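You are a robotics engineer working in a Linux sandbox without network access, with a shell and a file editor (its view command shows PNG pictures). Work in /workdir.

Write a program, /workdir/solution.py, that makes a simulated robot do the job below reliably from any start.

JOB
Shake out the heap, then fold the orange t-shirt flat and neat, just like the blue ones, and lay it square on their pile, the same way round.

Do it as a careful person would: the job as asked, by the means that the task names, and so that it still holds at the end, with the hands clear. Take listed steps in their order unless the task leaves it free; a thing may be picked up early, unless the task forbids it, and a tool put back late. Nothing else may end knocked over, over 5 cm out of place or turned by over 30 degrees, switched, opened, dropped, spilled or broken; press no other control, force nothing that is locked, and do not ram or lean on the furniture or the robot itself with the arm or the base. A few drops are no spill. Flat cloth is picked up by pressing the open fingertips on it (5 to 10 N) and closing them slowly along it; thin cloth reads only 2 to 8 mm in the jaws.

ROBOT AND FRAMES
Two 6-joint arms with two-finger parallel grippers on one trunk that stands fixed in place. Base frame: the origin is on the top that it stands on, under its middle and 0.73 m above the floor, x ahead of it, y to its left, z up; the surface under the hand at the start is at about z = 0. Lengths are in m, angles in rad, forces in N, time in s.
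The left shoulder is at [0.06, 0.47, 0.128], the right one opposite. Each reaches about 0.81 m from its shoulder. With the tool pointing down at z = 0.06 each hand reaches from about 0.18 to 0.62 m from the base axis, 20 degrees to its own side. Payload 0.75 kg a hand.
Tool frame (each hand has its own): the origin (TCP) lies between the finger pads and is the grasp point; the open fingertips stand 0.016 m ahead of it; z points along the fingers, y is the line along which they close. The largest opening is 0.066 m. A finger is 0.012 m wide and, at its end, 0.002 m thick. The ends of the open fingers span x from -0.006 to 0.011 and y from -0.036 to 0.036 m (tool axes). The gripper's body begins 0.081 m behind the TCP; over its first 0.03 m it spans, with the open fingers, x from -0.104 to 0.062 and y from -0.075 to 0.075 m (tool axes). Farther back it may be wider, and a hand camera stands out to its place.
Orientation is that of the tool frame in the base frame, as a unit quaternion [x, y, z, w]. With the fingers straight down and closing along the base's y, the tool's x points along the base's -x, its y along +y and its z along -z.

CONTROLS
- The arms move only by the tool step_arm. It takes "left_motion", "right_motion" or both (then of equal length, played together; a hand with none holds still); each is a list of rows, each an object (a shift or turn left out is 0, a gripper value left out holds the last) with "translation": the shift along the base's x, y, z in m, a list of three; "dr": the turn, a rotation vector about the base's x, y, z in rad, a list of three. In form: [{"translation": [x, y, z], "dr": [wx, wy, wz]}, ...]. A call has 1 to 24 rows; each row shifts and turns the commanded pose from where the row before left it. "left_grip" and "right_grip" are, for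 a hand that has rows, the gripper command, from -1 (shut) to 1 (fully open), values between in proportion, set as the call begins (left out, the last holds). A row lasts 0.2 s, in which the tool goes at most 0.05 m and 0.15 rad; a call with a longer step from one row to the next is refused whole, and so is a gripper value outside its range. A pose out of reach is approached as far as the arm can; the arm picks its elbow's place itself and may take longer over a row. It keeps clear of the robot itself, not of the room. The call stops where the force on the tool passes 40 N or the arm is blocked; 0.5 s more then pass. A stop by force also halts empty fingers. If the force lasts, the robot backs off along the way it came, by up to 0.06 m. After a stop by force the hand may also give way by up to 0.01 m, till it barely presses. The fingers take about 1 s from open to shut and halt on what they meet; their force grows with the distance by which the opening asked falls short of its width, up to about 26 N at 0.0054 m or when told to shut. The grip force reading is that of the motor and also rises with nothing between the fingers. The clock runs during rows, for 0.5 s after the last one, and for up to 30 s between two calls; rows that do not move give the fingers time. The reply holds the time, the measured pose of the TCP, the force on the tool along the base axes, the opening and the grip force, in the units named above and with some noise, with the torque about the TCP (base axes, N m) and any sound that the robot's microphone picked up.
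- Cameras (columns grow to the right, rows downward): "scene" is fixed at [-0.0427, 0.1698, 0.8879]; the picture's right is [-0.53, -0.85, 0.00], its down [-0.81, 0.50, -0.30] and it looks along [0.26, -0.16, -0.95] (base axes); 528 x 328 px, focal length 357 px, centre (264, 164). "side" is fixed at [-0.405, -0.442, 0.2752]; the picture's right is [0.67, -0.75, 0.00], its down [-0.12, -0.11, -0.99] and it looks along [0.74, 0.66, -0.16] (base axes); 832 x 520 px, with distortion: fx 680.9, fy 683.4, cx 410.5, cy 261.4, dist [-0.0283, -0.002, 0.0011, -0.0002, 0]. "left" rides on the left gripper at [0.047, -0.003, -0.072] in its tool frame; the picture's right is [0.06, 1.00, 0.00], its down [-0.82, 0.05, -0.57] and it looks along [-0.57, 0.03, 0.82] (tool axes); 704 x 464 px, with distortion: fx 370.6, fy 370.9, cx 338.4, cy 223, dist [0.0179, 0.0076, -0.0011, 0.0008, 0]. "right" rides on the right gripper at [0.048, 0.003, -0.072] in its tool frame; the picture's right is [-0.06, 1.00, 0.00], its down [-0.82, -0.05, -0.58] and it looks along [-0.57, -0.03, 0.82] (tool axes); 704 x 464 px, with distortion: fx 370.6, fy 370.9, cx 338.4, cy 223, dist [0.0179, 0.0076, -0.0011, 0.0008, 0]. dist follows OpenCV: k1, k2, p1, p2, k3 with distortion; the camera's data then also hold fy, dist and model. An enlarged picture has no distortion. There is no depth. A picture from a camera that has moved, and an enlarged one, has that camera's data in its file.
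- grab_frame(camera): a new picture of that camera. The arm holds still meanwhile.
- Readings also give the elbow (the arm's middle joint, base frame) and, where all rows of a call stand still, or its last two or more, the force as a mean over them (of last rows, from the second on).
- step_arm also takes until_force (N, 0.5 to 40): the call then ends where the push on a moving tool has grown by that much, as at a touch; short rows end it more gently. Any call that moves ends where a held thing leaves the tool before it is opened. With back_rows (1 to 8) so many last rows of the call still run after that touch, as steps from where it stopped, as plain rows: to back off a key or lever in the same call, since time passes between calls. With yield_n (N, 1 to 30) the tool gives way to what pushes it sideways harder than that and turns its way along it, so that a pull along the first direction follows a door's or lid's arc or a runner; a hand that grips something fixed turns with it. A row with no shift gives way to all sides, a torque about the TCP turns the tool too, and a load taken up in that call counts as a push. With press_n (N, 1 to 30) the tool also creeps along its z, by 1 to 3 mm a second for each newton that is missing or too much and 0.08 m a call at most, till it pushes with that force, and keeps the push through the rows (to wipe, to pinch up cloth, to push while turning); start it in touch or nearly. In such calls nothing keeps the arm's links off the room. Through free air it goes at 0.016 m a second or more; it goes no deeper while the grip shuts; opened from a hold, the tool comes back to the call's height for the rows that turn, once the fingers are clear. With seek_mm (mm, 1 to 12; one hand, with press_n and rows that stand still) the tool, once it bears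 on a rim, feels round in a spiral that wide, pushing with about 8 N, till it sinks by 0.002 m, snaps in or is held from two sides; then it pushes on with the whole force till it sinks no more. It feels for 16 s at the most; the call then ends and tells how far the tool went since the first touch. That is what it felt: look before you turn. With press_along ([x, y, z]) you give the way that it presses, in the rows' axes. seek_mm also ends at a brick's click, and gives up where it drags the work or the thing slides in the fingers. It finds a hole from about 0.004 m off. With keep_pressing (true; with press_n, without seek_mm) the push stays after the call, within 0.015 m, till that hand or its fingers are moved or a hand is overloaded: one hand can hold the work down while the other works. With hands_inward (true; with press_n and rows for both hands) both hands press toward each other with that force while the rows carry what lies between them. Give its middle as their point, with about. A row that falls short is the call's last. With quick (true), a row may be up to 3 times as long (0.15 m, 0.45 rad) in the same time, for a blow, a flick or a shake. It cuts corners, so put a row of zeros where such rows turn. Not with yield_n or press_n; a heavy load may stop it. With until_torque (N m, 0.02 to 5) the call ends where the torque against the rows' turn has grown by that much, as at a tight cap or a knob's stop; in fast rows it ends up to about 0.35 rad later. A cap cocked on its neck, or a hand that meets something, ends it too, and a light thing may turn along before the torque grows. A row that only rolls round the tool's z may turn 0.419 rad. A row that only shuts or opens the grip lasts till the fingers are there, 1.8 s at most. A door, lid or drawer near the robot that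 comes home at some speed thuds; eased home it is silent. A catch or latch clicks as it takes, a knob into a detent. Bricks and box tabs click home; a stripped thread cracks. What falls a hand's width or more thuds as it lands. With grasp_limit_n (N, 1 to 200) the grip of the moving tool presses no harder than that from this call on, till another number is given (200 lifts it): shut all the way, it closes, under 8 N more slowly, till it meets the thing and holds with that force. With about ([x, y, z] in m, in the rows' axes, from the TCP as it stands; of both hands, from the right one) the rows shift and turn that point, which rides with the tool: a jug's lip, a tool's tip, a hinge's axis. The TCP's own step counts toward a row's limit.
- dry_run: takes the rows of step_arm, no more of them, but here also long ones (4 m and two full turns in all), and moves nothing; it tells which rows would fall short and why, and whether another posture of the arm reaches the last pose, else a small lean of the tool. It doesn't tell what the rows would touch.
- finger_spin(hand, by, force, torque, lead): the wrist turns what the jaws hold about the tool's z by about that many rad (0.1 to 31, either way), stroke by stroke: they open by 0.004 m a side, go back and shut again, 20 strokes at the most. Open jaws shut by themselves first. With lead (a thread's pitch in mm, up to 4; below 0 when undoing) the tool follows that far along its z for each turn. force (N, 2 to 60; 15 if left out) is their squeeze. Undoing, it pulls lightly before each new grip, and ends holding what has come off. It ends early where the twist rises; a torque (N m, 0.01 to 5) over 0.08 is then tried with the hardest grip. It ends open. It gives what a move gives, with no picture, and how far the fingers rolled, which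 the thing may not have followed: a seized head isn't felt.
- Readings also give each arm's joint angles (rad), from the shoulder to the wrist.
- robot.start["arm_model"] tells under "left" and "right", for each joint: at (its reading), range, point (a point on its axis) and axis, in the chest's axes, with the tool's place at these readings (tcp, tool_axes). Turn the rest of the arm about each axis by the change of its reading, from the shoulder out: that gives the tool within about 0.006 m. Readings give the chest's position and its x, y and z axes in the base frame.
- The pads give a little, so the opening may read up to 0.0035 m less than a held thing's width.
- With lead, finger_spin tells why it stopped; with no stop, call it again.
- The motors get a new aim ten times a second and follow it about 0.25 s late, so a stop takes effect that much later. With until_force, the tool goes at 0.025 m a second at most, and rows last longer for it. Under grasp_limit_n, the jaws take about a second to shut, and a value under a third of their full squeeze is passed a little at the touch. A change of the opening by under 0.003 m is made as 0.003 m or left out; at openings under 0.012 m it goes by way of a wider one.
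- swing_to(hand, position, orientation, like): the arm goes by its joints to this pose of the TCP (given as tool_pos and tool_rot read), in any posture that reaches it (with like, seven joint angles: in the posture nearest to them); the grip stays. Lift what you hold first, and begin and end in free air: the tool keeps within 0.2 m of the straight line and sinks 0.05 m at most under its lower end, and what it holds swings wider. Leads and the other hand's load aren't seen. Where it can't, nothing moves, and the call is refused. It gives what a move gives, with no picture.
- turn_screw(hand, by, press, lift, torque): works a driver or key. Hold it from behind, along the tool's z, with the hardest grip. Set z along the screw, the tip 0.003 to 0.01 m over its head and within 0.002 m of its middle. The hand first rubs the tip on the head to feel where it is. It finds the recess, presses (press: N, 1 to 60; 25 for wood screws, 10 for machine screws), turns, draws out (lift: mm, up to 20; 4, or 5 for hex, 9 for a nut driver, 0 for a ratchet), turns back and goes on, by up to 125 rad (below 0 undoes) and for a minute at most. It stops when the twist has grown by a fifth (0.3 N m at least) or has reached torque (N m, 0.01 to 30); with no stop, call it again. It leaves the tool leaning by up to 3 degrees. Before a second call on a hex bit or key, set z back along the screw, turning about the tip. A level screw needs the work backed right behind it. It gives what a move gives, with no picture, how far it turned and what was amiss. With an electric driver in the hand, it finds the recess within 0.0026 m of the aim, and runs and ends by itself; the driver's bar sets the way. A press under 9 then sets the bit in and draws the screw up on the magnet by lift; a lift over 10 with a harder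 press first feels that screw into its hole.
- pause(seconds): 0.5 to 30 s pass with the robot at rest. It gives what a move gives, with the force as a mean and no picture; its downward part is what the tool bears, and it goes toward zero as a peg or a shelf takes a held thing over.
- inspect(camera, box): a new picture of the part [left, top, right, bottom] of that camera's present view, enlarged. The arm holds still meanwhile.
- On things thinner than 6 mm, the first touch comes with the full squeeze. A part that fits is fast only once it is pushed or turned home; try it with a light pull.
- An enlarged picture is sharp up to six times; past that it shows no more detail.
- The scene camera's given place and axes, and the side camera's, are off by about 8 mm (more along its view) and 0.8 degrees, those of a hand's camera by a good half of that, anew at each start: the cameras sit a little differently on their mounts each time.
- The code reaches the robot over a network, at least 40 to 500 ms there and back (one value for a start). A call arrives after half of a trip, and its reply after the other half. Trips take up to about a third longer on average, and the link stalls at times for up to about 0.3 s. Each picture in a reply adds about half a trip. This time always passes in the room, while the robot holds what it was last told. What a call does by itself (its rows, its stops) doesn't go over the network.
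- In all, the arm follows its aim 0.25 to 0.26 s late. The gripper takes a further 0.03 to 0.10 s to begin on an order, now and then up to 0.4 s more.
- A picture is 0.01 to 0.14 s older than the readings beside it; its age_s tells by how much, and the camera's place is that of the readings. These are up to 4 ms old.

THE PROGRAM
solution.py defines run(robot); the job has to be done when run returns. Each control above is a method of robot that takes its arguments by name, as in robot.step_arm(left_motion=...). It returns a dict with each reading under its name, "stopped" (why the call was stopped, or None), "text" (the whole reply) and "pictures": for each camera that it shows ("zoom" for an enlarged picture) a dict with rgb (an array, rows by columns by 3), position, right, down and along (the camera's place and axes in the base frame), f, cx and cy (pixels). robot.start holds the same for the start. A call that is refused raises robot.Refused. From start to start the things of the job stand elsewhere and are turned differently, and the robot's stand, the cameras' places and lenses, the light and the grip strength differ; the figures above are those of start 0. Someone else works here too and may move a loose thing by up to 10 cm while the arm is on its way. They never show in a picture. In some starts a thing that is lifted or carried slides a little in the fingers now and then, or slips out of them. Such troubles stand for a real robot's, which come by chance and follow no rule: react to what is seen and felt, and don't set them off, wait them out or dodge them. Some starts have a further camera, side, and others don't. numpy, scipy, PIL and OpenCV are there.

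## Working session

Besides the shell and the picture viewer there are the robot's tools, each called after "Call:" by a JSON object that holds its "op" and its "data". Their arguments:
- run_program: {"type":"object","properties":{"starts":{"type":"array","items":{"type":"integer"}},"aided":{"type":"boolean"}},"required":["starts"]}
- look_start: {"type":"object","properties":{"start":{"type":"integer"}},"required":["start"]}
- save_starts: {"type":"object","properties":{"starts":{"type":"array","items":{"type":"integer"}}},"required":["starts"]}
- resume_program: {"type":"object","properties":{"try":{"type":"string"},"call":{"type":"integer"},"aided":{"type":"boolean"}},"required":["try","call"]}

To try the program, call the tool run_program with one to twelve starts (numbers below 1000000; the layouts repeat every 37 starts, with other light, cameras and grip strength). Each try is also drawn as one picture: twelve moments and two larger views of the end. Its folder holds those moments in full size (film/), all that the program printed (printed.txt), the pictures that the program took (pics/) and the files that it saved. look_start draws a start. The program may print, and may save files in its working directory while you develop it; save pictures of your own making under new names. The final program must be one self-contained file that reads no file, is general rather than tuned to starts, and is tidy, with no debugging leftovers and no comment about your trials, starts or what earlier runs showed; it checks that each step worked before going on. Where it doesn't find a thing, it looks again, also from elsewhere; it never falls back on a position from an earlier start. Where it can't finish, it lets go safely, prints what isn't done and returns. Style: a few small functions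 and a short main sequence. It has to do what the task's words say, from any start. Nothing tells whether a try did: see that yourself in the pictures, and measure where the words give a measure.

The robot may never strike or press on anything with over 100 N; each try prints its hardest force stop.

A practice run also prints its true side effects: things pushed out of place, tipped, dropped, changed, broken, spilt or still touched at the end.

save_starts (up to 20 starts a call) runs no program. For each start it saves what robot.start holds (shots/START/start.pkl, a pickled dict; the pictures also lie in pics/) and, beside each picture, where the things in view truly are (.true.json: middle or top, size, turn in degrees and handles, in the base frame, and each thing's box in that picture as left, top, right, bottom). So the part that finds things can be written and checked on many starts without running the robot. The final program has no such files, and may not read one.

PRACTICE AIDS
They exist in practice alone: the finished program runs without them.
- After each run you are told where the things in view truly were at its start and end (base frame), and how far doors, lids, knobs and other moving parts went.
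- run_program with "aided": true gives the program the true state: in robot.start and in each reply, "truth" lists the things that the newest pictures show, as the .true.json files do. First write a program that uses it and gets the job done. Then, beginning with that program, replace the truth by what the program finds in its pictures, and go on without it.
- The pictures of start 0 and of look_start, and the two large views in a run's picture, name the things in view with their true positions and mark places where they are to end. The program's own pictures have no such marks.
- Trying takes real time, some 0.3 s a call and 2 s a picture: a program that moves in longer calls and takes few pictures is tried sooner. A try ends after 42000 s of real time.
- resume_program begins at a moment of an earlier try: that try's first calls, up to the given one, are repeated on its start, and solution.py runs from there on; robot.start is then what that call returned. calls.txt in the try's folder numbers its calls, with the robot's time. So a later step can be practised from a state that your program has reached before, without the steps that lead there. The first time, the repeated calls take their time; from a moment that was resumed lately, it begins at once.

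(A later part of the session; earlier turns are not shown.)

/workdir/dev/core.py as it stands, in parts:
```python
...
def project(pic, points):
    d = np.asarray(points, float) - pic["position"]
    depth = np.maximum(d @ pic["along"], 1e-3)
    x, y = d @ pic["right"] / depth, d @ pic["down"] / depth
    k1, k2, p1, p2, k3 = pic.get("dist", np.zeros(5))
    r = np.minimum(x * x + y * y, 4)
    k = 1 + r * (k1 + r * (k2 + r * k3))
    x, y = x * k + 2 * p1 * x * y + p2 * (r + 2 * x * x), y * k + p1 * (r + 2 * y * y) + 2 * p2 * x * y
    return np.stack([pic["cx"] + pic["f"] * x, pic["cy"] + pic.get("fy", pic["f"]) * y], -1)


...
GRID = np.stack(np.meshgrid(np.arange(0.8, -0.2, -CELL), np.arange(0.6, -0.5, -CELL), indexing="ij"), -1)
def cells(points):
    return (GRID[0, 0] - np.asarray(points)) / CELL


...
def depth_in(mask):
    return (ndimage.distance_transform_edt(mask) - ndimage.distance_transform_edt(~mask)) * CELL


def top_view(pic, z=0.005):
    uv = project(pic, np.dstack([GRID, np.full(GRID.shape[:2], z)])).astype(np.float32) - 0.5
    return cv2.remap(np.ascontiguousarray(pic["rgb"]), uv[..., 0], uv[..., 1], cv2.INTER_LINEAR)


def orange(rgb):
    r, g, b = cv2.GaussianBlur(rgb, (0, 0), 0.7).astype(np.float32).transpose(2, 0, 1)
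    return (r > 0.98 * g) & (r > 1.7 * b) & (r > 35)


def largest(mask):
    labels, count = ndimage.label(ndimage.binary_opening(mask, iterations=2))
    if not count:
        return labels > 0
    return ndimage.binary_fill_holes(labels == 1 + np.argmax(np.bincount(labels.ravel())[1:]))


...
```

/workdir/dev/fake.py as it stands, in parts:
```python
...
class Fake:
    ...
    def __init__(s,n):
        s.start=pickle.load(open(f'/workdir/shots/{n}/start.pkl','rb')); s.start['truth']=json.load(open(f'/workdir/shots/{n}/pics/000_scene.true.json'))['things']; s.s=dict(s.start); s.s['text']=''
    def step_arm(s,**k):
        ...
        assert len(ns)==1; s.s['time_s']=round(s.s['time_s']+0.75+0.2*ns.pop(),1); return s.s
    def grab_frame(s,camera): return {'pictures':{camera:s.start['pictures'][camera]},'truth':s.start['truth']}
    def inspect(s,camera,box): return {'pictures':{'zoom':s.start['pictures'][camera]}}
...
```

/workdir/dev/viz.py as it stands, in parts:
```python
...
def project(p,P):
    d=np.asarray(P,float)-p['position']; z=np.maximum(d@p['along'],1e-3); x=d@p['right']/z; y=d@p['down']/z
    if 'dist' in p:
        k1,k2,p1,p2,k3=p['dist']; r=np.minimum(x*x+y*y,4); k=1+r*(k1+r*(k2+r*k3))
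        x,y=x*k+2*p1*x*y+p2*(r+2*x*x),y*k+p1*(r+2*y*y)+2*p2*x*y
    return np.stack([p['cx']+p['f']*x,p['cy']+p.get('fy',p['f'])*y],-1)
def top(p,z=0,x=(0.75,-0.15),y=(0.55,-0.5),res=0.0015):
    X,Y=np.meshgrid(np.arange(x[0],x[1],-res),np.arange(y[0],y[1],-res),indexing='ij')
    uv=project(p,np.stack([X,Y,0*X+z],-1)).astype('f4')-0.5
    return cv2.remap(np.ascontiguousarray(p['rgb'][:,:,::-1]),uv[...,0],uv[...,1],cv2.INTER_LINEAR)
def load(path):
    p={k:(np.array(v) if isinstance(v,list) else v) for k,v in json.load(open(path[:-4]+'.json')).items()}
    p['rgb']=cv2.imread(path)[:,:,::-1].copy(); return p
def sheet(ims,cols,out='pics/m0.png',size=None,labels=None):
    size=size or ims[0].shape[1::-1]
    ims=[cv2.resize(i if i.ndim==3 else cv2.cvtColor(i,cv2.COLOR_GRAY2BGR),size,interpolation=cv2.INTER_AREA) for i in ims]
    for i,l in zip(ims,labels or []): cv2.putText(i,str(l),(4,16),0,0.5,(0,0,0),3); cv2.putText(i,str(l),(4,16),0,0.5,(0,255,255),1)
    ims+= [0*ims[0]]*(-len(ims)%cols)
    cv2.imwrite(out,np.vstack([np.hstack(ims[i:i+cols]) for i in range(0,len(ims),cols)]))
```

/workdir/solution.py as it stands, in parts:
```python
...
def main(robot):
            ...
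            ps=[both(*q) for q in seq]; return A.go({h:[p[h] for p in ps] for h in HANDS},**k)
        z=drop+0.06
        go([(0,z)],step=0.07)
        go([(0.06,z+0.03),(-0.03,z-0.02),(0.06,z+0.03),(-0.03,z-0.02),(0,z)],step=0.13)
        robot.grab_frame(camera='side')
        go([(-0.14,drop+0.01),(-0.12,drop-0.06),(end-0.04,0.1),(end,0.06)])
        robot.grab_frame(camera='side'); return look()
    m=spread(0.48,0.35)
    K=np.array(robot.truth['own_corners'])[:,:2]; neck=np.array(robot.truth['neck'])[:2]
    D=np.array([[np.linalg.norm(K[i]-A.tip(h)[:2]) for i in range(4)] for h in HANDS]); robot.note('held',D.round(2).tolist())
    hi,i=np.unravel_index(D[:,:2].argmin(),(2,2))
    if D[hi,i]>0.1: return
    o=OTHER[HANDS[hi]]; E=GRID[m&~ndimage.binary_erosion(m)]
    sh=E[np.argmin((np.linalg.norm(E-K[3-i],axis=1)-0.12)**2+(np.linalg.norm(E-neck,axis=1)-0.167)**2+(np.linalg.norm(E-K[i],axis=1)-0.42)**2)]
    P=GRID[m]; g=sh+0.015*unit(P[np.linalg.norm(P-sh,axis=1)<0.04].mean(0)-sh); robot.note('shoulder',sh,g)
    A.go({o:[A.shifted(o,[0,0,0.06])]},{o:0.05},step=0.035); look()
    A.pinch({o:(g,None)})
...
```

View /workdir/pics/m0.png

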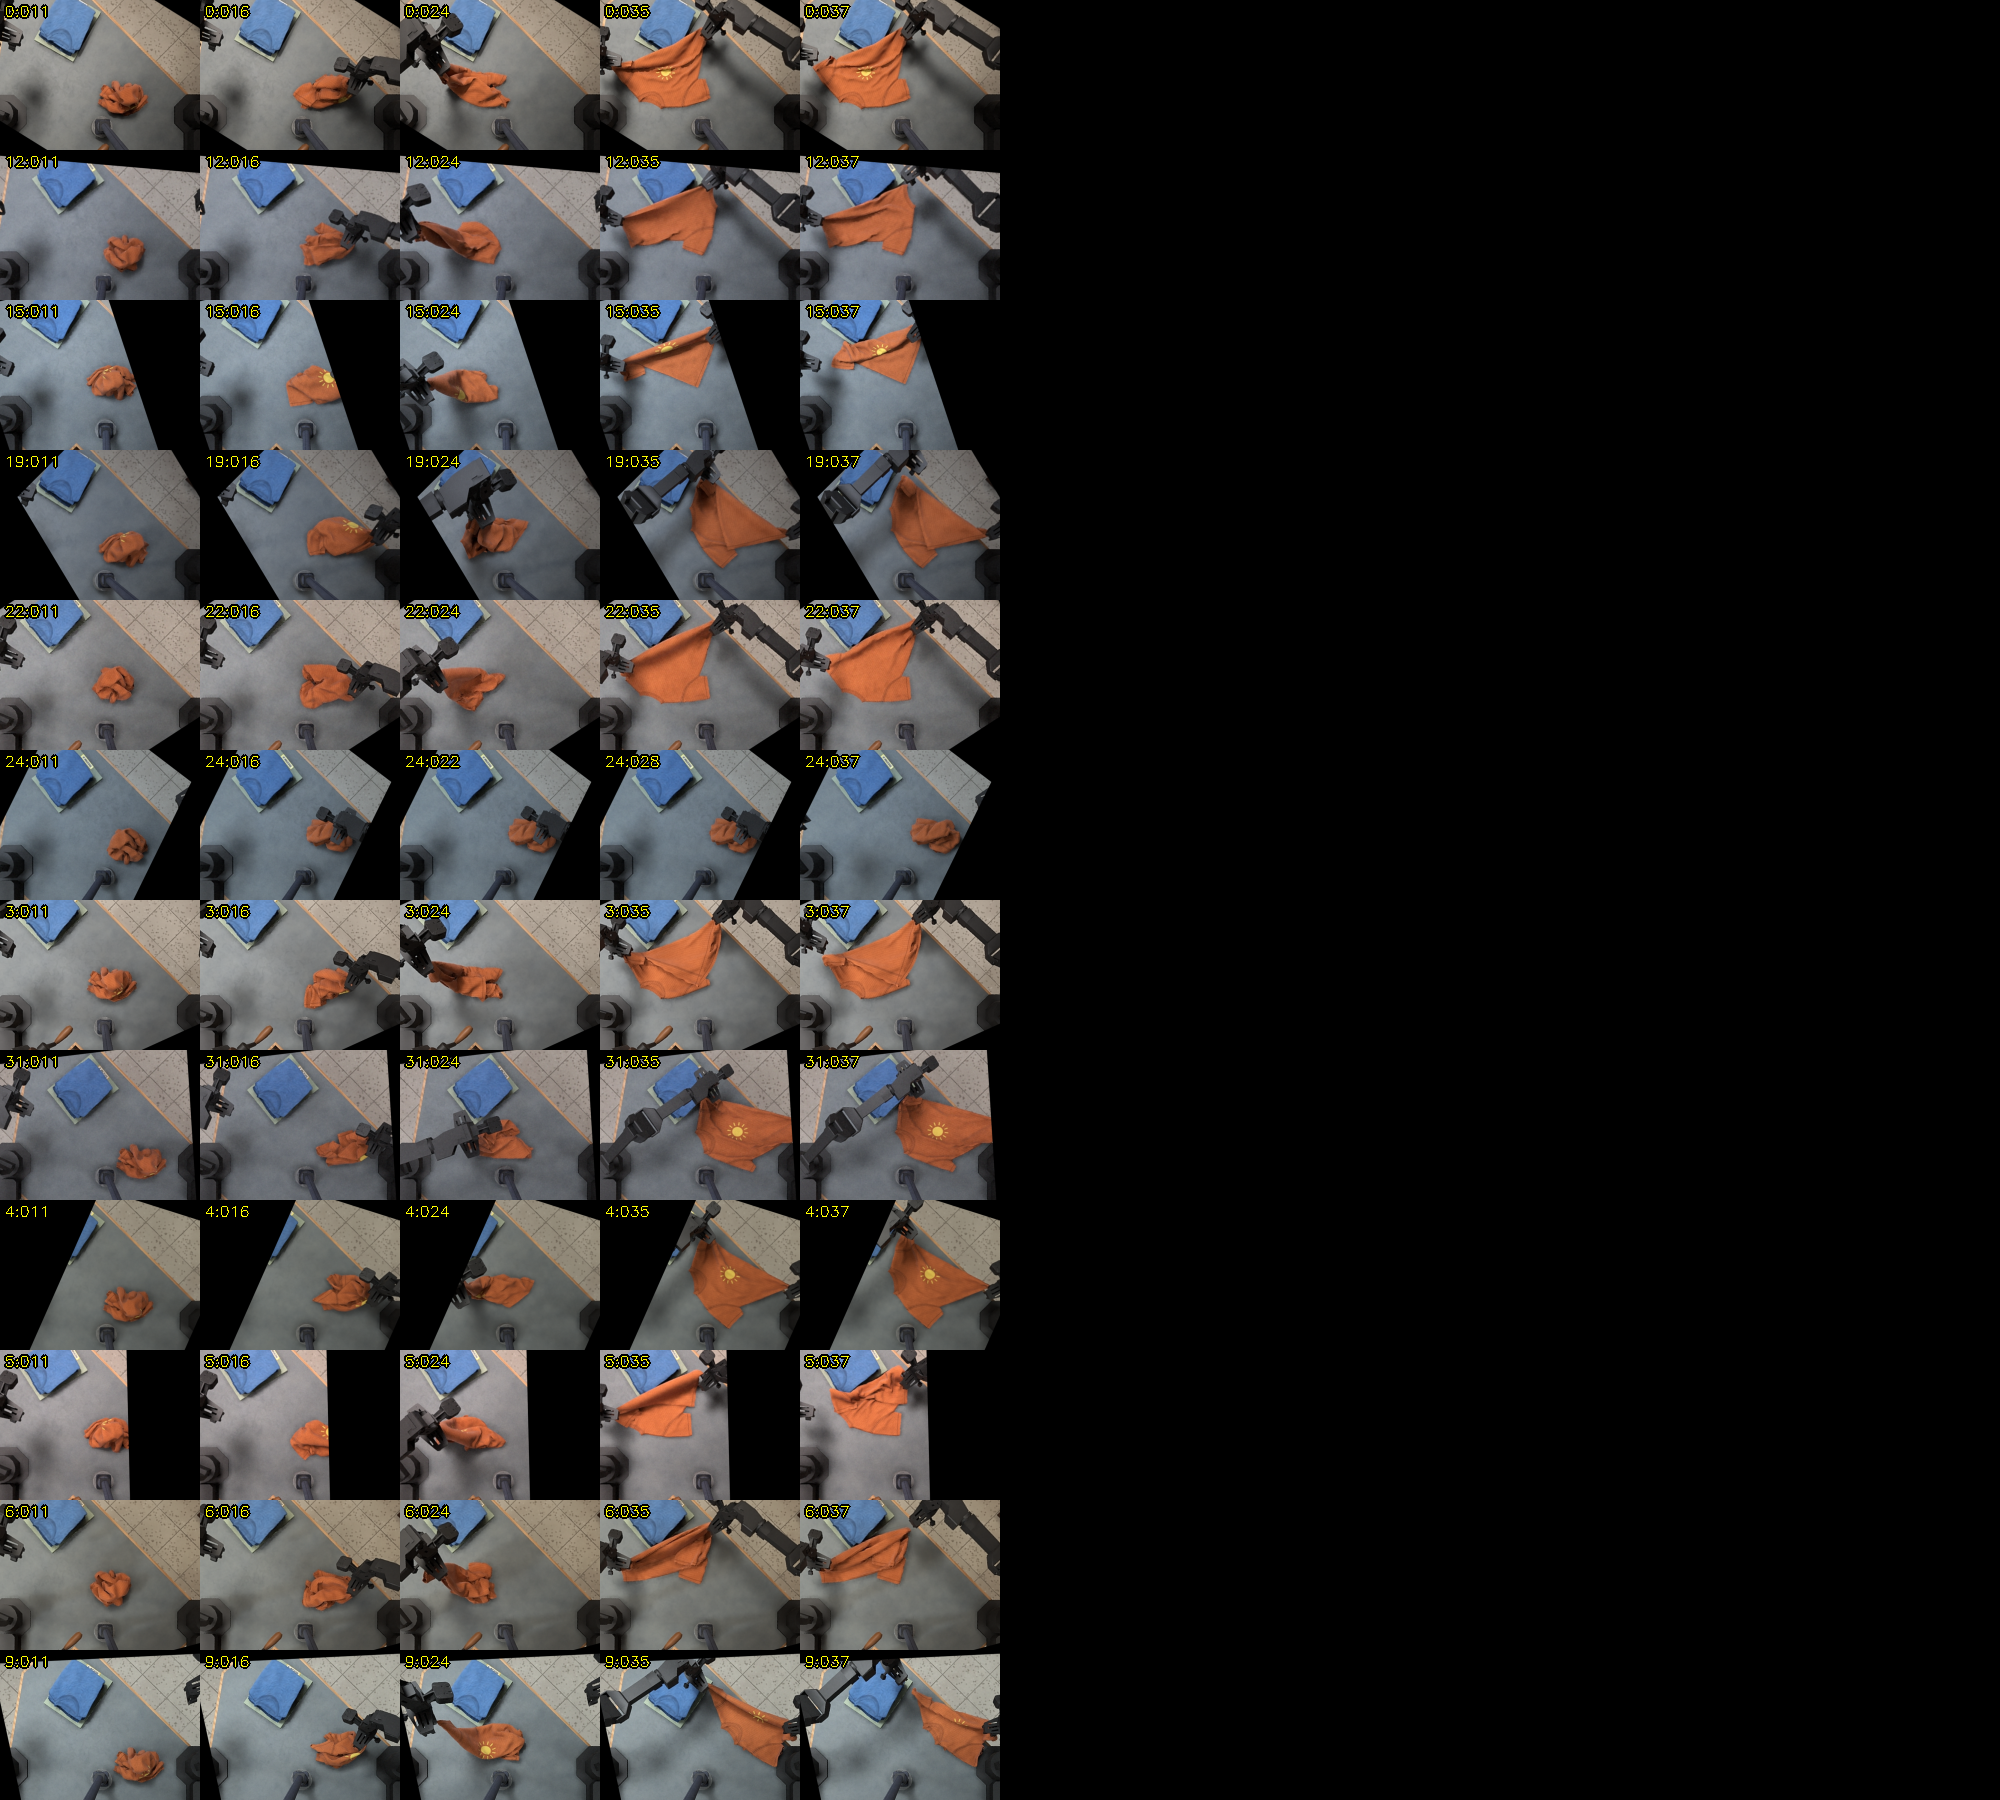

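```bash
cd /workdir && sed -n '12,24p' runs/007_start24/log.txt | grep -v TRUTH | cut -c1-420; grep -h 'held' runs/007*/log.txt; for s in runs/007*; do echo $s $(grep -B1 'grip=-1.0 press_n' $s/log.txt | grep -o ' t=[0-9.]*' | tr -d 't=' | paste - - | awk '{printf "%.1f ",$2-$1}') ; done; python3 - <<'E'
import sys; sys.path.insert(0,'dev')
from viz import *
ims=[];L=[]
for s in (0,12,15,19,22,3,31,4,5,6,9):
    p=load(f'runs/007_start{s}/pics/035_scene.png'); v=top(p,x=(0.6,0),y=(0.45,-0.45),res=0.0018)
    T=[json.loads(l.split('TRUTH')[1]) for l in open(f'runs/007_start{s}/log.txt').read().split('\n29 grab')[1].split('\n') if 'TRUTH' in l][0]
    for n,q in zip(['H0','H1','S2','S3','N'],T['own_corners']+[T['neck']]):
        c=(int((0.45-q[1])/0.0018),int((0.6-q[0])/0.0018)); cv2.circle(v,c,3,(0,255,0),-1); cv2.putText(v,n,c,0,0.45,(255,255,255),1)
    ims.append(v);L.append(s)
ims.append(top(load('runs/007_start4/pics/050_scene.png'),x=(0.55,-0.05),y=(0.45,-0.45),res=0.0018));L.append('4 end')
sheet(ims,3,labels=L)
E
```

```text
6 step_arm left=4 right=4 w=10 t=8.5 L[0.3264, 0.2011, 0.175] F[-11.4, 6.6, -1.1] g=0.0 R[0.3, -0.0981, 0.1749] F[-12.9, -11.1, -3.4] g=0.0
7 inspect camera=scene box=[230, 14, 362, 96] w=11
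8 inspect camera=scene box=[297, 155, 429, 237] w=11
9 step_arm left=10 right=10 left_grip=0.52 right_grip=0.52 w=14 t=11.9 L[0.2782, 0.3794, 0.2386] F[7.6, -4.1, 5.1] g=0.0495 R[0.2811, -0.3763, 0.2391] F[7.7, 3.7, 5.7] g=0.05
site (np.float64(0.016998861413623806), array([0.212, 0.096]), np.float64(0.4363323129985824))
10 grab_frame camera=scene w=16
heap [ 0.16866742 -0.11687474]
11 step_arm right=7 right_grip=0.21 quick=True w=25 t=14.9 R[0.1677, -0.1173, 0.0648] F[1.2, 2.1, 4.7] g=0.04
held [[0.51, 0.37, 0.01, 0.48], [0.04, 0.17, 0.48, 0.29]]
held [[0.07, 0.05, 0.4, 0.41], [0.47, 0.44, 0.14, 0.29]]
held [[0.38, 0.49, 0.4, 0.05], [0.26, 0.02, 0.09, 0.49]]
held [[0.36, 0.49, 0.43, 0.02], [0.27, 0.02, 0.33, 0.48]]
held [[0.32, 0.5, 0.43, 0.0], [0.18, 0.04, 0.33, 0.47]]
held [[0.52, 0.53, 0.52, 0.45], [0.21, 0.21, 0.17, 0.21]]
held [[0.48, 0.38, 0.02, 0.36], [0.05, 0.26, 0.48, 0.26]]
held [[0.53, 0.36, 0.01, 0.4], [0.06, 0.16, 0.49, 0.26]]
held [[0.46, 0.33, 0.01, 0.47], [0.01, 0.28, 0.47, 0.34]]
held [[0.41, 0.46, 0.39, 0.06], [0.13, 0.02, 0.28, 0.43]]
held [[0.01, 0.04, 0.39, 0.36], [0.48, 0.49, 0.25, 0.18]]
held [[0.49, 0.35, 0.0, 0.51], [0.02, 0.23, 0.47, 0.16]]
36 step_arm left=8 right=8 quick=True w=1409 t=60.4 L[0.3366, 0.0441, 0.5364] F[-3.7, 5.1, -9.3] g=0.0 R[0.1083, -0.3328, 0.4956] F[-0.3, 0.1, 6.5] g=0.0046 !! right hand out of reach, approached as far as the arm can: row 1 (row 1: joint 5 at its end (1 is at the shoulder); short by 0.035 m and 0.14 rad) | stopped in row 2 (left hand): the held thing left the tool; the commanded pose is now the measured one
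runs/007_start0 13.4 -67.2
runs/007_start12 15.8 -60.2
runs/007_start15 11.7 -48.5
runs/007_start19 15.2 -59.5
runs/007_start22 13.0 -59.1
runs/007_start24 9.0 15.2
runs/007_start3 12.3 -56.9
runs/007_start31 12.0 -55.5
runs/007_start4 15.6 -60.7
runs/007_start5 12.4 -57.4
runs/007_start6 13.1 -61.1
runs/007_start9 11.4 -56.0Traceback (most recent call last):
  File "<stdin>", line 10, in <module>
  File "/workdir/dev/viz.py", line 14, in load
    p={k:(np.array(v) if isinstance(v,list) else v) for k,v in json.load(open(path[:-4]+'.json')).items()}
                                                                         ~~~~^^^^^^^^^^^^^^^^^^^
FileNotFoundError: [Errno 2] No such file or directory: 'runs/007_start4/pics/050_scene.json'
```

View /workdir/pics/m0.png

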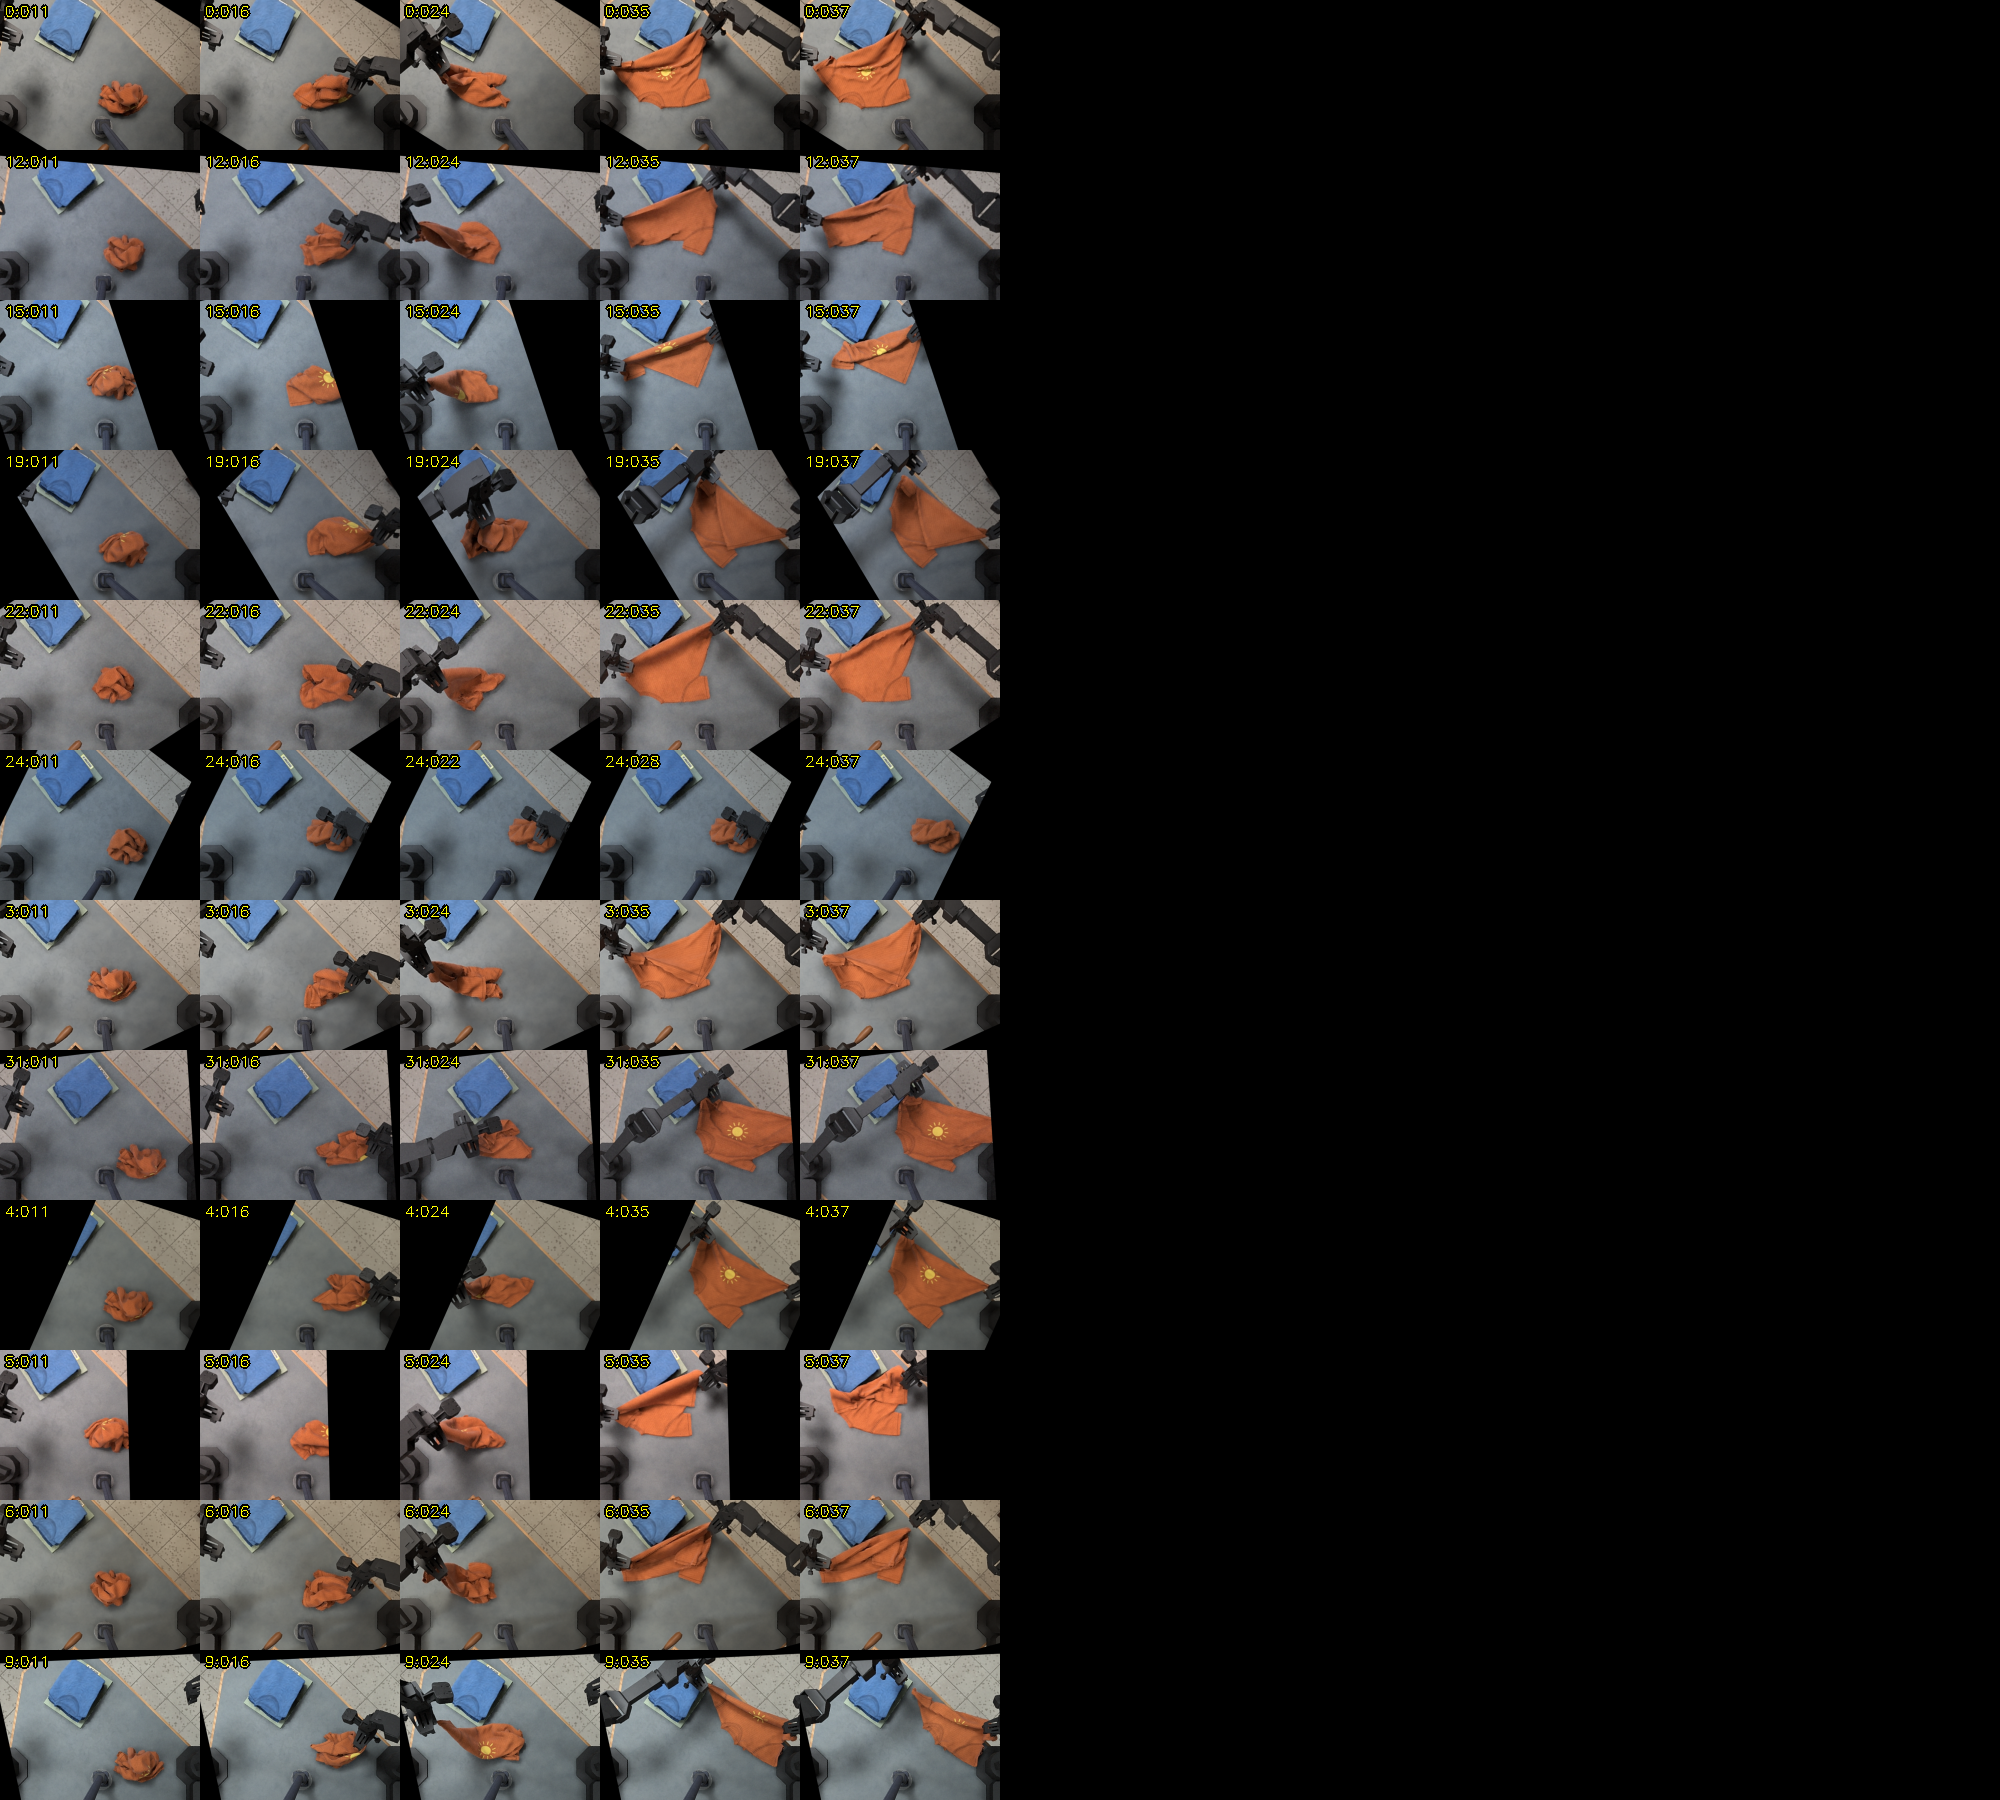

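```bash
cd /workdir && rm -f pics/m0.png; grep -E '^(12|13|15|16|17) ' runs/007_start24/log.txt | cut -c1-420; grep -H 'left the tool' runs/007*/log.txt | cut -c1-60;  python3 - <<'E'
import sys,re; sys.path.insert(0,'dev')
from viz import *
ims=[];L=[]
for s in (0,12,15,19,22,3,31,4,5,6,9):
    p=load(f'runs/007_start{s}/pics/035_scene.png'); v=top(p,x=(0.6,0),y=(0.45,-0.45),res=0.0018)
    txt=open(f'runs/007_start{s}/log.txt').read()
    T=[json.loads(l.split('TRUTH')[1]) for l in txt.split('\n29 grab')[1].split('\n') if 'TRUTH' in l][0]
    for n,q in zip(['H0','H1','S2','S3','N'],T['own_corners']+[T['neck']]):
        c=(int((0.45-q[1])/0.0018),int((0.6-q[0])/0.0018)); cv2.circle(v,c,3,(0,255,0),-1); cv2.putText(v,n,c,0,0.45,(255,255,255),1)
    ims.append(v);L.append(s)
    ls=[l for l in txt.split('\n') if ' t=' in l]; t=[float(re.search(r' t=([\d.]+)',l)[1]) for l in ls]
    print(s,[round(t[i]-t[i-1],1) for i,l in enumerate(ls) if '-1.0 press_n' in l],[(l.split()[0],re.findall(r'g=([\d.]+)',l)) for l in ls if l.split()[0] in ('24','27','34','35')])
ims.append(top(load(sorted(glob.glob('runs/007_start4/pics/*_scene.png'))[-1]),x=(0.55,-0.05),y=(0.45,-0.45),res=0.0018));L.append('4 end')
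sheet(ims,3,labels=L)
E
```

```text
12 step_arm right=3 right_grip=-1.0 w=61 t=16.2 R[0.1672, -0.1191, 0.0619] F[-1.9, -4.7, -0.1] g=0.0043
13 step_arm right=14 left=14 left_grip=0.52 quick=True w=162 t=19.8 L[0.2781, 0.3803, 0.2382] F[7.8, -4.3, 5.1] g=0.0495 R[0.2094, -0.1963, 0.1048] F[4.3, 8.7, -1.0] g=0.0037
15 step_arm left=9 left_grip=0.36 quick=True w=276 t=22.9 L[0.2484, -0.036, 0.0979] F[-3.5, 8.5, -2.7] g=0.0445 !! stopped in row 9 (left hand): the force on the tool passed its limit at 41 N (the readings are from after the stop) (hand on the other arm); the commanded pose is now the measured one
16 step_arm left=6 press_n=5 w=344 t=24.8 L[0.2505, -0.0391, 0.0964] F[4.6, -11.1, 9.3] g=0.0445
17 step_arm left=1 left_grip=-1.0 press_n=5 w=396 t=26.3 L[0.2509, -0.0392, 0.0963] F[4.6, -11.4, 8.9] g=0.0
runs/007_start9/log.txt:36 step_arm left=8 right=8 quick=Tru
0 [2.4, 1.7, 6.0] [('24', ['0.0022', '0.0034']), ('27', ['0.0022', '0.0034']), ('34', ['0.0037']), ('35', ['0.0037', '0.0034'])]
12 [5.6, 5.7, 1.8] [('24', ['0.0031', '0.0029']), ('27', ['0.0024', '0.0029']), ('34', ['0.0']), ('35', ['0.0024', '0.0'])]
15 [1.3, 2.0, 1.8] [('24', ['0.003', '0.0037']), ('27', ['0.0032', '0.0039']), ('34', ['0.0']), ('35', ['0.0', '0.0037'])]
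19 [2.0, 5.6, 5.6] [('24', ['0.0029', '0.0046']), ('27', ['0.0029', '0.0043']), ('34', ['0.0029']), ('35', ['0.0026', '0.0043'])]
22 [5.7, 1.5, 1.6] [('24', ['0.0049', '0.0029']), ('27', ['0.0047', '0.0029']), ('34', ['0.0023']), ('35', ['0.0023', '0.0027'])]
3 [5.6, 2.0, 1.4] [('24', ['0.0026', '0.0014']), ('27', ['0.0025', '0.0014']), ('34', ['0.0031']), ('35', ['0.003', '0.0014'])]
31 [1.9, 1.9, 1.9] [('24', ['0.002', '0.0026']), ('27', ['0.002', '0.0026']), ('34', ['0.0035']), ('35', ['0.0035', '0.0026'])]
4 [1.8, 5.7, 5.7] [('24', ['0.0029', '0.0032']), ('27', ['0.0029', '0.0032']), ('34', ['0.0022']), ('35', ['0.0019', '0.0032'])]
5 [5.6, 2.1, 1.4] [('24', ['0.0039', '0.0076']), ('27', ['0.0042', '0.0078']), ('34', ['0.0']), ('35', ['0.0', '0.0076'])]
6 [5.7, 2.2, 1.9] [('24', ['0.0022', '0.0025']), ('27', ['0.0022', '0.0025']), ('34', ['0.0013']), ('35', ['0.0021', '0.0013'])]
9 [2.2, 1.8, 5.6] [('24', ['0.0018', '0.0065']), ('27', ['0.0017', '0.006']), ('34', ['0.0032']), ('35', ['0.0042', '0.0047'])]
```

View /workdir/pics/m0.png

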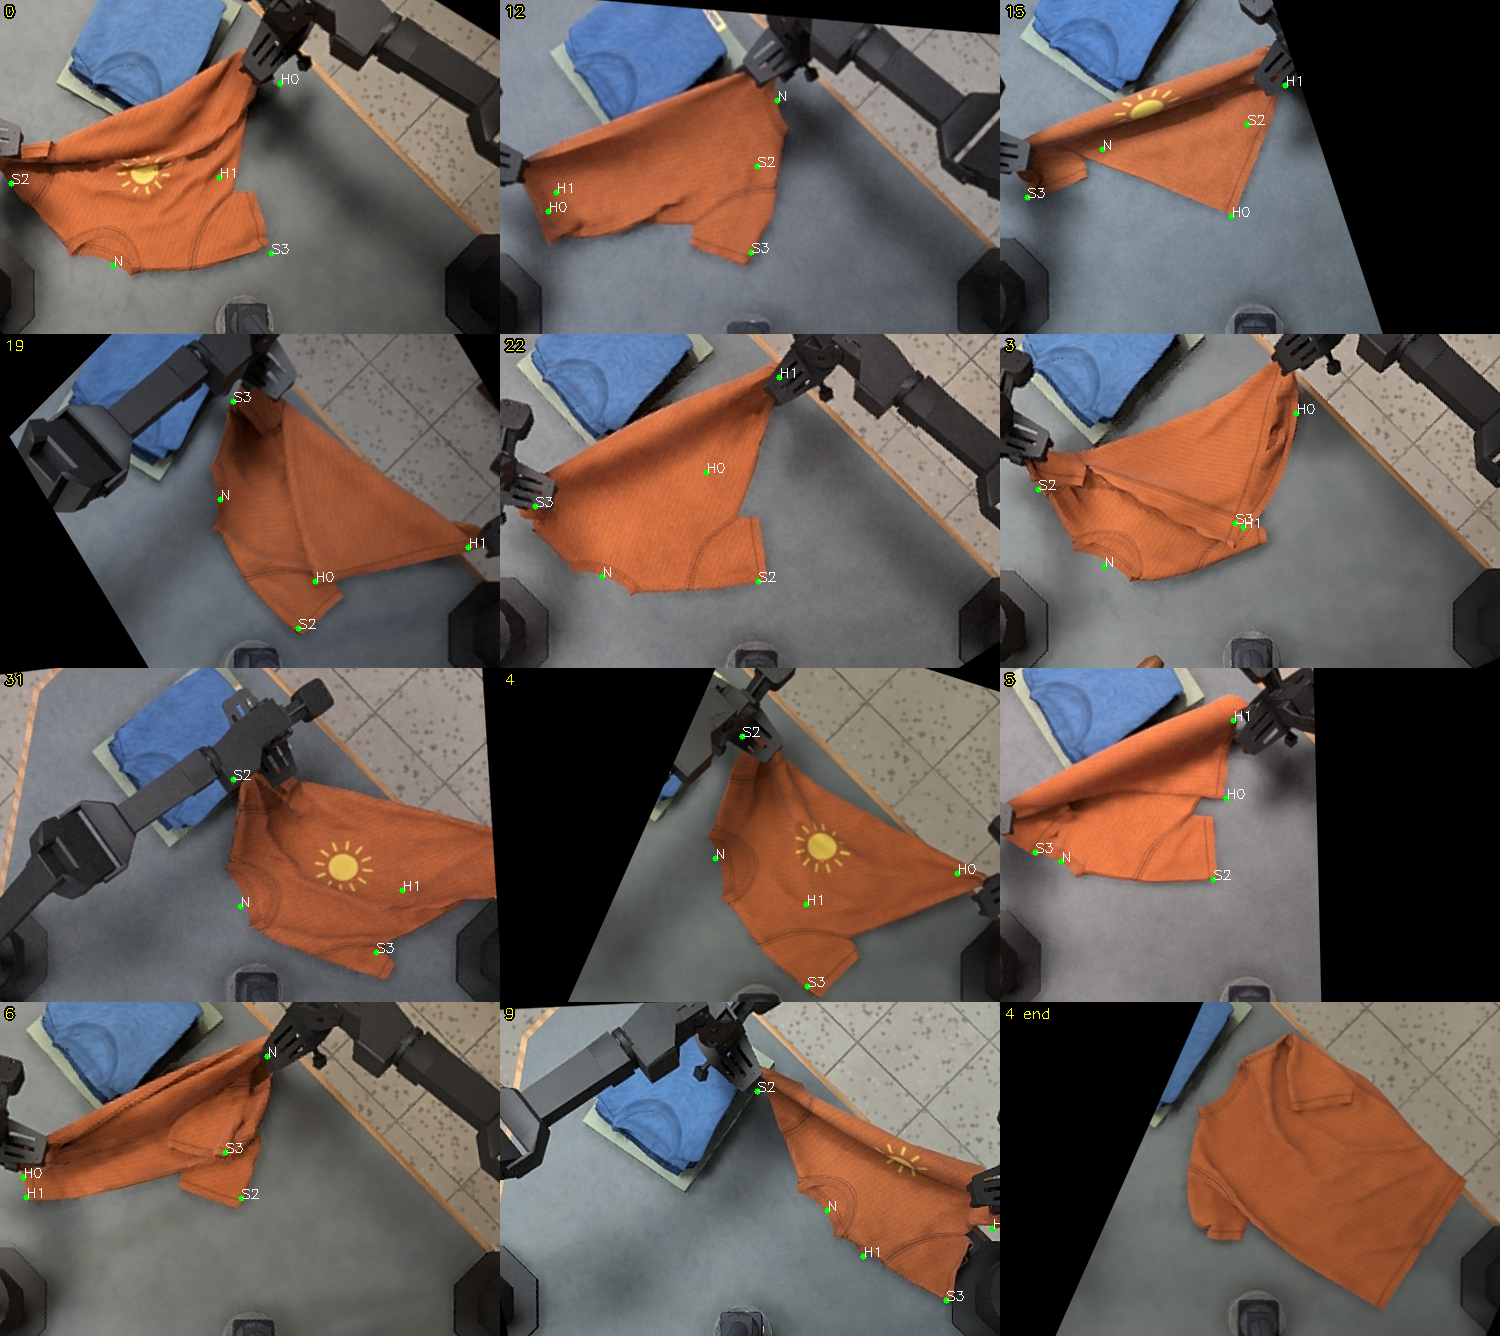

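```bash
cd /workdir && rm -f pics/m0.png; python3 - <<'E'
import sys,re; sys.path.insert(0,'dev')
from viz import *
ims=[];L=[]
for s in (0,12,15,19,22,24,3,31,4,5,6,9):
    for h,(p,r),z in pickle.load(open(f'runs/007_start{s}/cal.pkl','rb')):
        uv=project(z,p+r.apply([0,0,0.016])); im=z['rgb'][:,:,::-1].copy()
        cv2.circle(im,tuple(uv.astype(int)),3,(0,255,0),-1)
        im=cv2.warpAffine(im,np.array([[1,0,90-uv[0]],[0,1,90-uv[1]]]),(180,180)); ims.append(im); L.append(f'{s}{h[0]}')
sheet(ims,8,labels=L)
E
```

```text
(no output)
```

View /workdir/pics/m0.png

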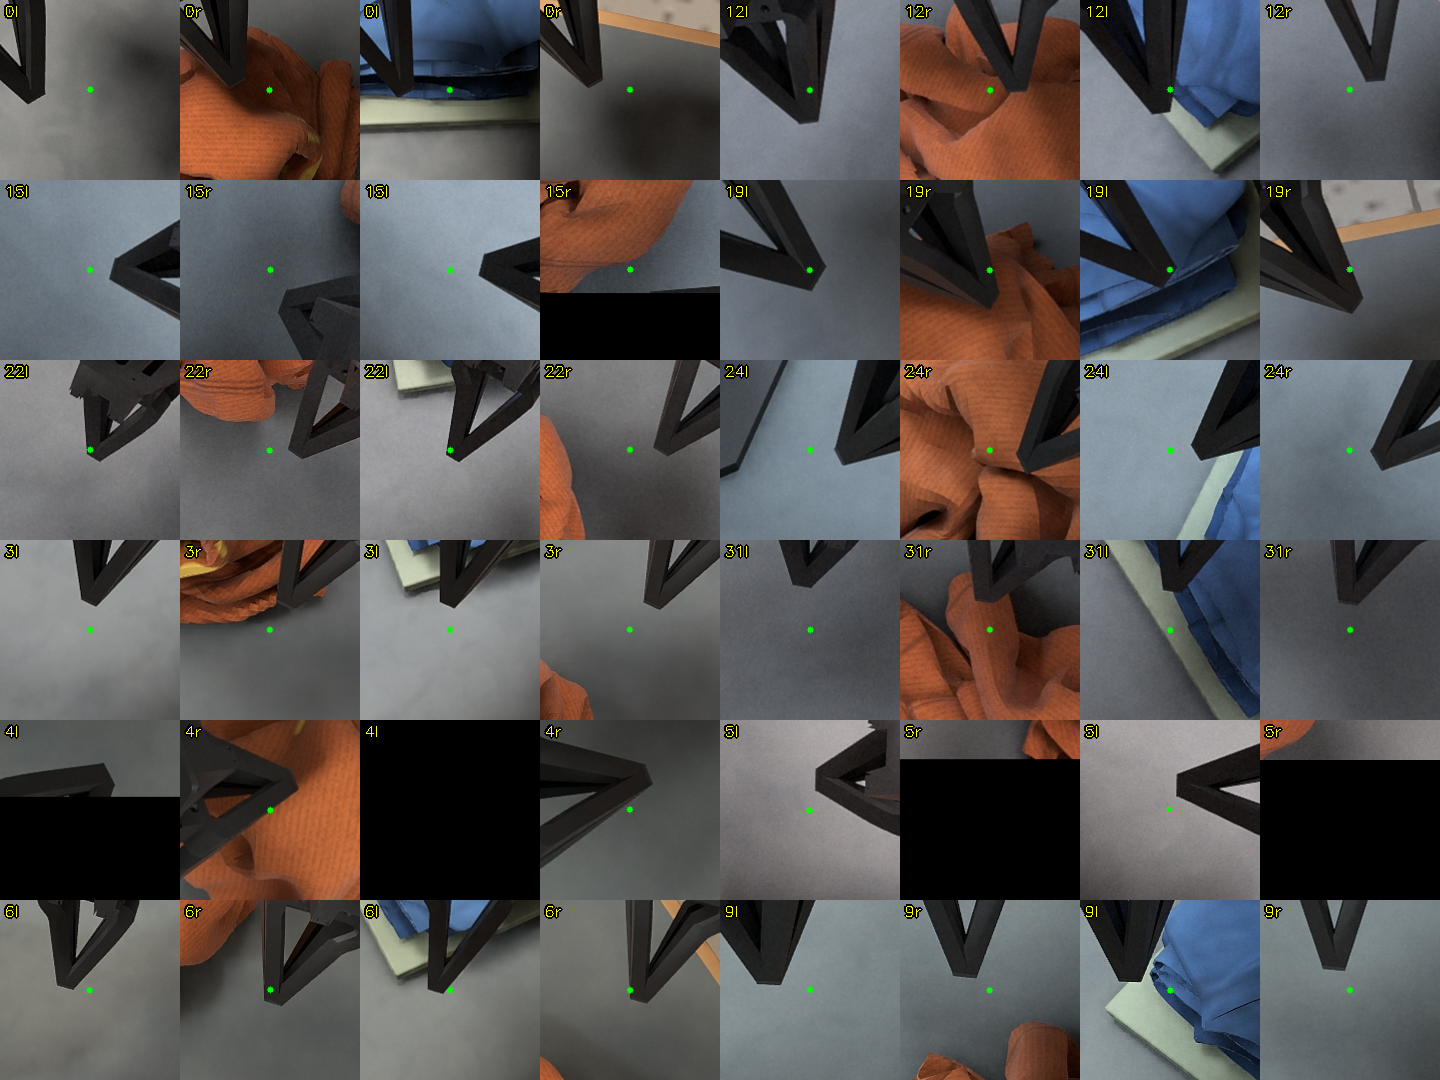

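```bash
cd /workdir && rm -f pics/m0.png; cat > dev/shape.py <<'E'
from core import *
HALF = np.array([(0.03, 0.014), (0.058, 0), (0.16, 0.045), (0.268, 0.108), (0.215, 0.205), (0.173, 0.195), (0.173, 0.472)]) - (0, 0.236)
OUTLINE = np.vstack([HALF, HALF[::-1] * (-1, 1)])
def filled(polygon):
    return cv2.fillPoly(np.zeros(GRID.shape[:2], np.uint8), [np.rint(cells(polygon)[:, ::-1]).astype(np.int32)], 1) > 0
def sample(field, points):
    i = np.rint(cells(points)).astype(int)
    return field[np.clip(i[..., 0], 0, field.shape[0] - 1), np.clip(i[..., 1], 0, field.shape[1] - 1)]
def along(polygon, step):
    return np.vstack([np.linspace(p, q, 1 + int(np.linalg.norm(q - p) / step), endpoint=False) for p, q in zip(polygon, np.roll(polygon, -1, 0))])
MID = GRID.mean((0, 1))
PATTERN = depth_in(filled(OUTLINE + MID))
RIM = along(OUTLINE, 0.03)
def turned(points, angle):
    c, s = np.cos(angle), np.sin(angle)
    return np.stack([c * points[..., 0] - s * points[..., 1], s * points[..., 0] + c * points[..., 1]], -1)
def beyond(fit, q):
    normal = np.stack([np.cos(fit[..., 3:4]), np.sin(fit[..., 3:4])], -1)
    return q[..., 0] * normal[..., 0] + q[..., 1] * normal[..., 1] - fit[..., 4:5], normal
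def placed(fit, q):
    d, normal = beyond(fit, q)
    return turned(q - 2 * np.maximum(d, 0)[..., None] * normal, fit[..., 2:3]) + fit[..., None, :2]
def model_depth(fit, p):
    q = turned(p - fit[..., None, :2], -fit[..., 2:3])
    d, normal = beyond(fit, q)
    return np.minimum(-d, np.maximum(sample(PATTERN, q + MID), sample(PATTERN, q - 2 * d[..., None] * normal + MID)))
def search(cost, seeds, spread, rounds=45):
    rng = np.random.default_rng(0)
    costs = cost(seeds)
    for keep, scale in zip(np.geomspace(300, 6, rounds).astype(int), np.geomspace(1, 0.06, rounds)):
        best = np.argsort(costs)[:keep]
        seeds, costs = seeds[best], costs[best]
        k = max(3, 300 // keep)
        trials = seeds + rng.normal(size=(k, *seeds.shape)) * spread * scale
        trials, costs = np.vstack([seeds[None], trials]), np.vstack([costs, cost(trials)])
        seeds, costs = trials[costs.argmin(0), np.arange(len(seeds))], costs.min(0)
    return seeds[costs.argmin()], costs.min()
def fit_shirt(cloth, hidden):
    edge = GRID[cloth & ~ndimage.binary_erosion(cloth) & ~ndimage.binary_dilation(hidden, iterations=4)]
    rng = np.random.default_rng(0)
    edge = rng.permutation(edge)[:110]
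    outside = np.maximum(-depth_in(cloth | hidden), 0)
    def cost(fit):
        return sum(np.log1p((d / 0.008) ** 2).mean(-1) for d in (model_depth(fit, edge), sample(outside, placed(fit, RIM))))
    seeds = rng.uniform([-0.03, -0.03, 0, 0, 0], [0.03, 0.03, 2 * np.pi, 2 * np.pi, 0.55], (4000, 5))
    seeds[:, 4] **= 2
    seeds[:, :2] += GRID[cloth].mean(0) - placed(seeds, 0.75 * RIM).mean(1)
    return search(cost, seeds, [0.02, 0.02, 0.15, 0.2, 0.025])
E
python3 - <<'E'
import sys,re,time; sys.path.insert(0,'dev')
from viz import *
from shape import *
for a,b in ((0,37),(1,38)): print([pickle.load(open(f'shots/{n}/start.pkl','rb'))['pictures']['scene']['position'] for n in (a,b)])
ims=[];L=[]
for s,f,c in [(s,'037',31) for s in (0,12,15,19,22,3,31,4,5,6,9)]+[(4,None,43),(19,None,43),(3,None,43),(0,None,43)]:
    p=load(f'runs/007_start{s}/pics/{f}_scene.png' if f else sorted(glob.glob(f'runs/007_start{s}/pics/*_scene.png'))[-1]); v=top_view(p)
    v0=top_view(load(f'runs/007_start{s}/pics/002_scene.png')); heap=largest(orange(v0)&(GRID[...,0]>-0.03)); clutter=ndimage.binary_dilation(orange(v0)&~ndimage.binary_dilation(heap,iterations=8),iterations=2)
    m=largest(orange(v)&~clutter); t=time.time(); fit,cost=fit_shirt(m,(v.max(2)==0)|clutter); t=time.time()-t
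    txt=open(f'runs/007_start{s}/log.txt').read()
    T=[json.loads(l.split('TRUTH')[1]) for l in txt.split(f'\n{c} grab')[1].split('\n') if 'TRUTH' in l][0]
    o=v[:,:,::-1].copy(); cv2.polylines(o,[cells(placed(fit,along(OUTLINE,0.005)))[:,::-1].astype('i4')],True,(0,255,0),1)
    for n,q in zip(['H','H','S','S','N'],T['own_corners']+[T['neck']]):
        c=tuple(cells(q[:2])[::-1].astype(int).tolist()); cv2.circle(o,c,3,(255,255,0),-1); cv2.putText(o,n,c,0,0.45,(255,255,255),1)
    ims.append(o[100:420,70:500]);L.append(f'{s} {cost:.2f} {t:.1f}s')
sheet(ims,5,labels=L,size=(322,240))
E
```

```text
[array([-0.0427,  0.1698,  0.8879]), array([-0.0408, -0.0297,  0.9109])]
[array([ 0.0199, -0.0839,  0.9239]), array([ 0.0896, -0.1532,  0.8938])]
```

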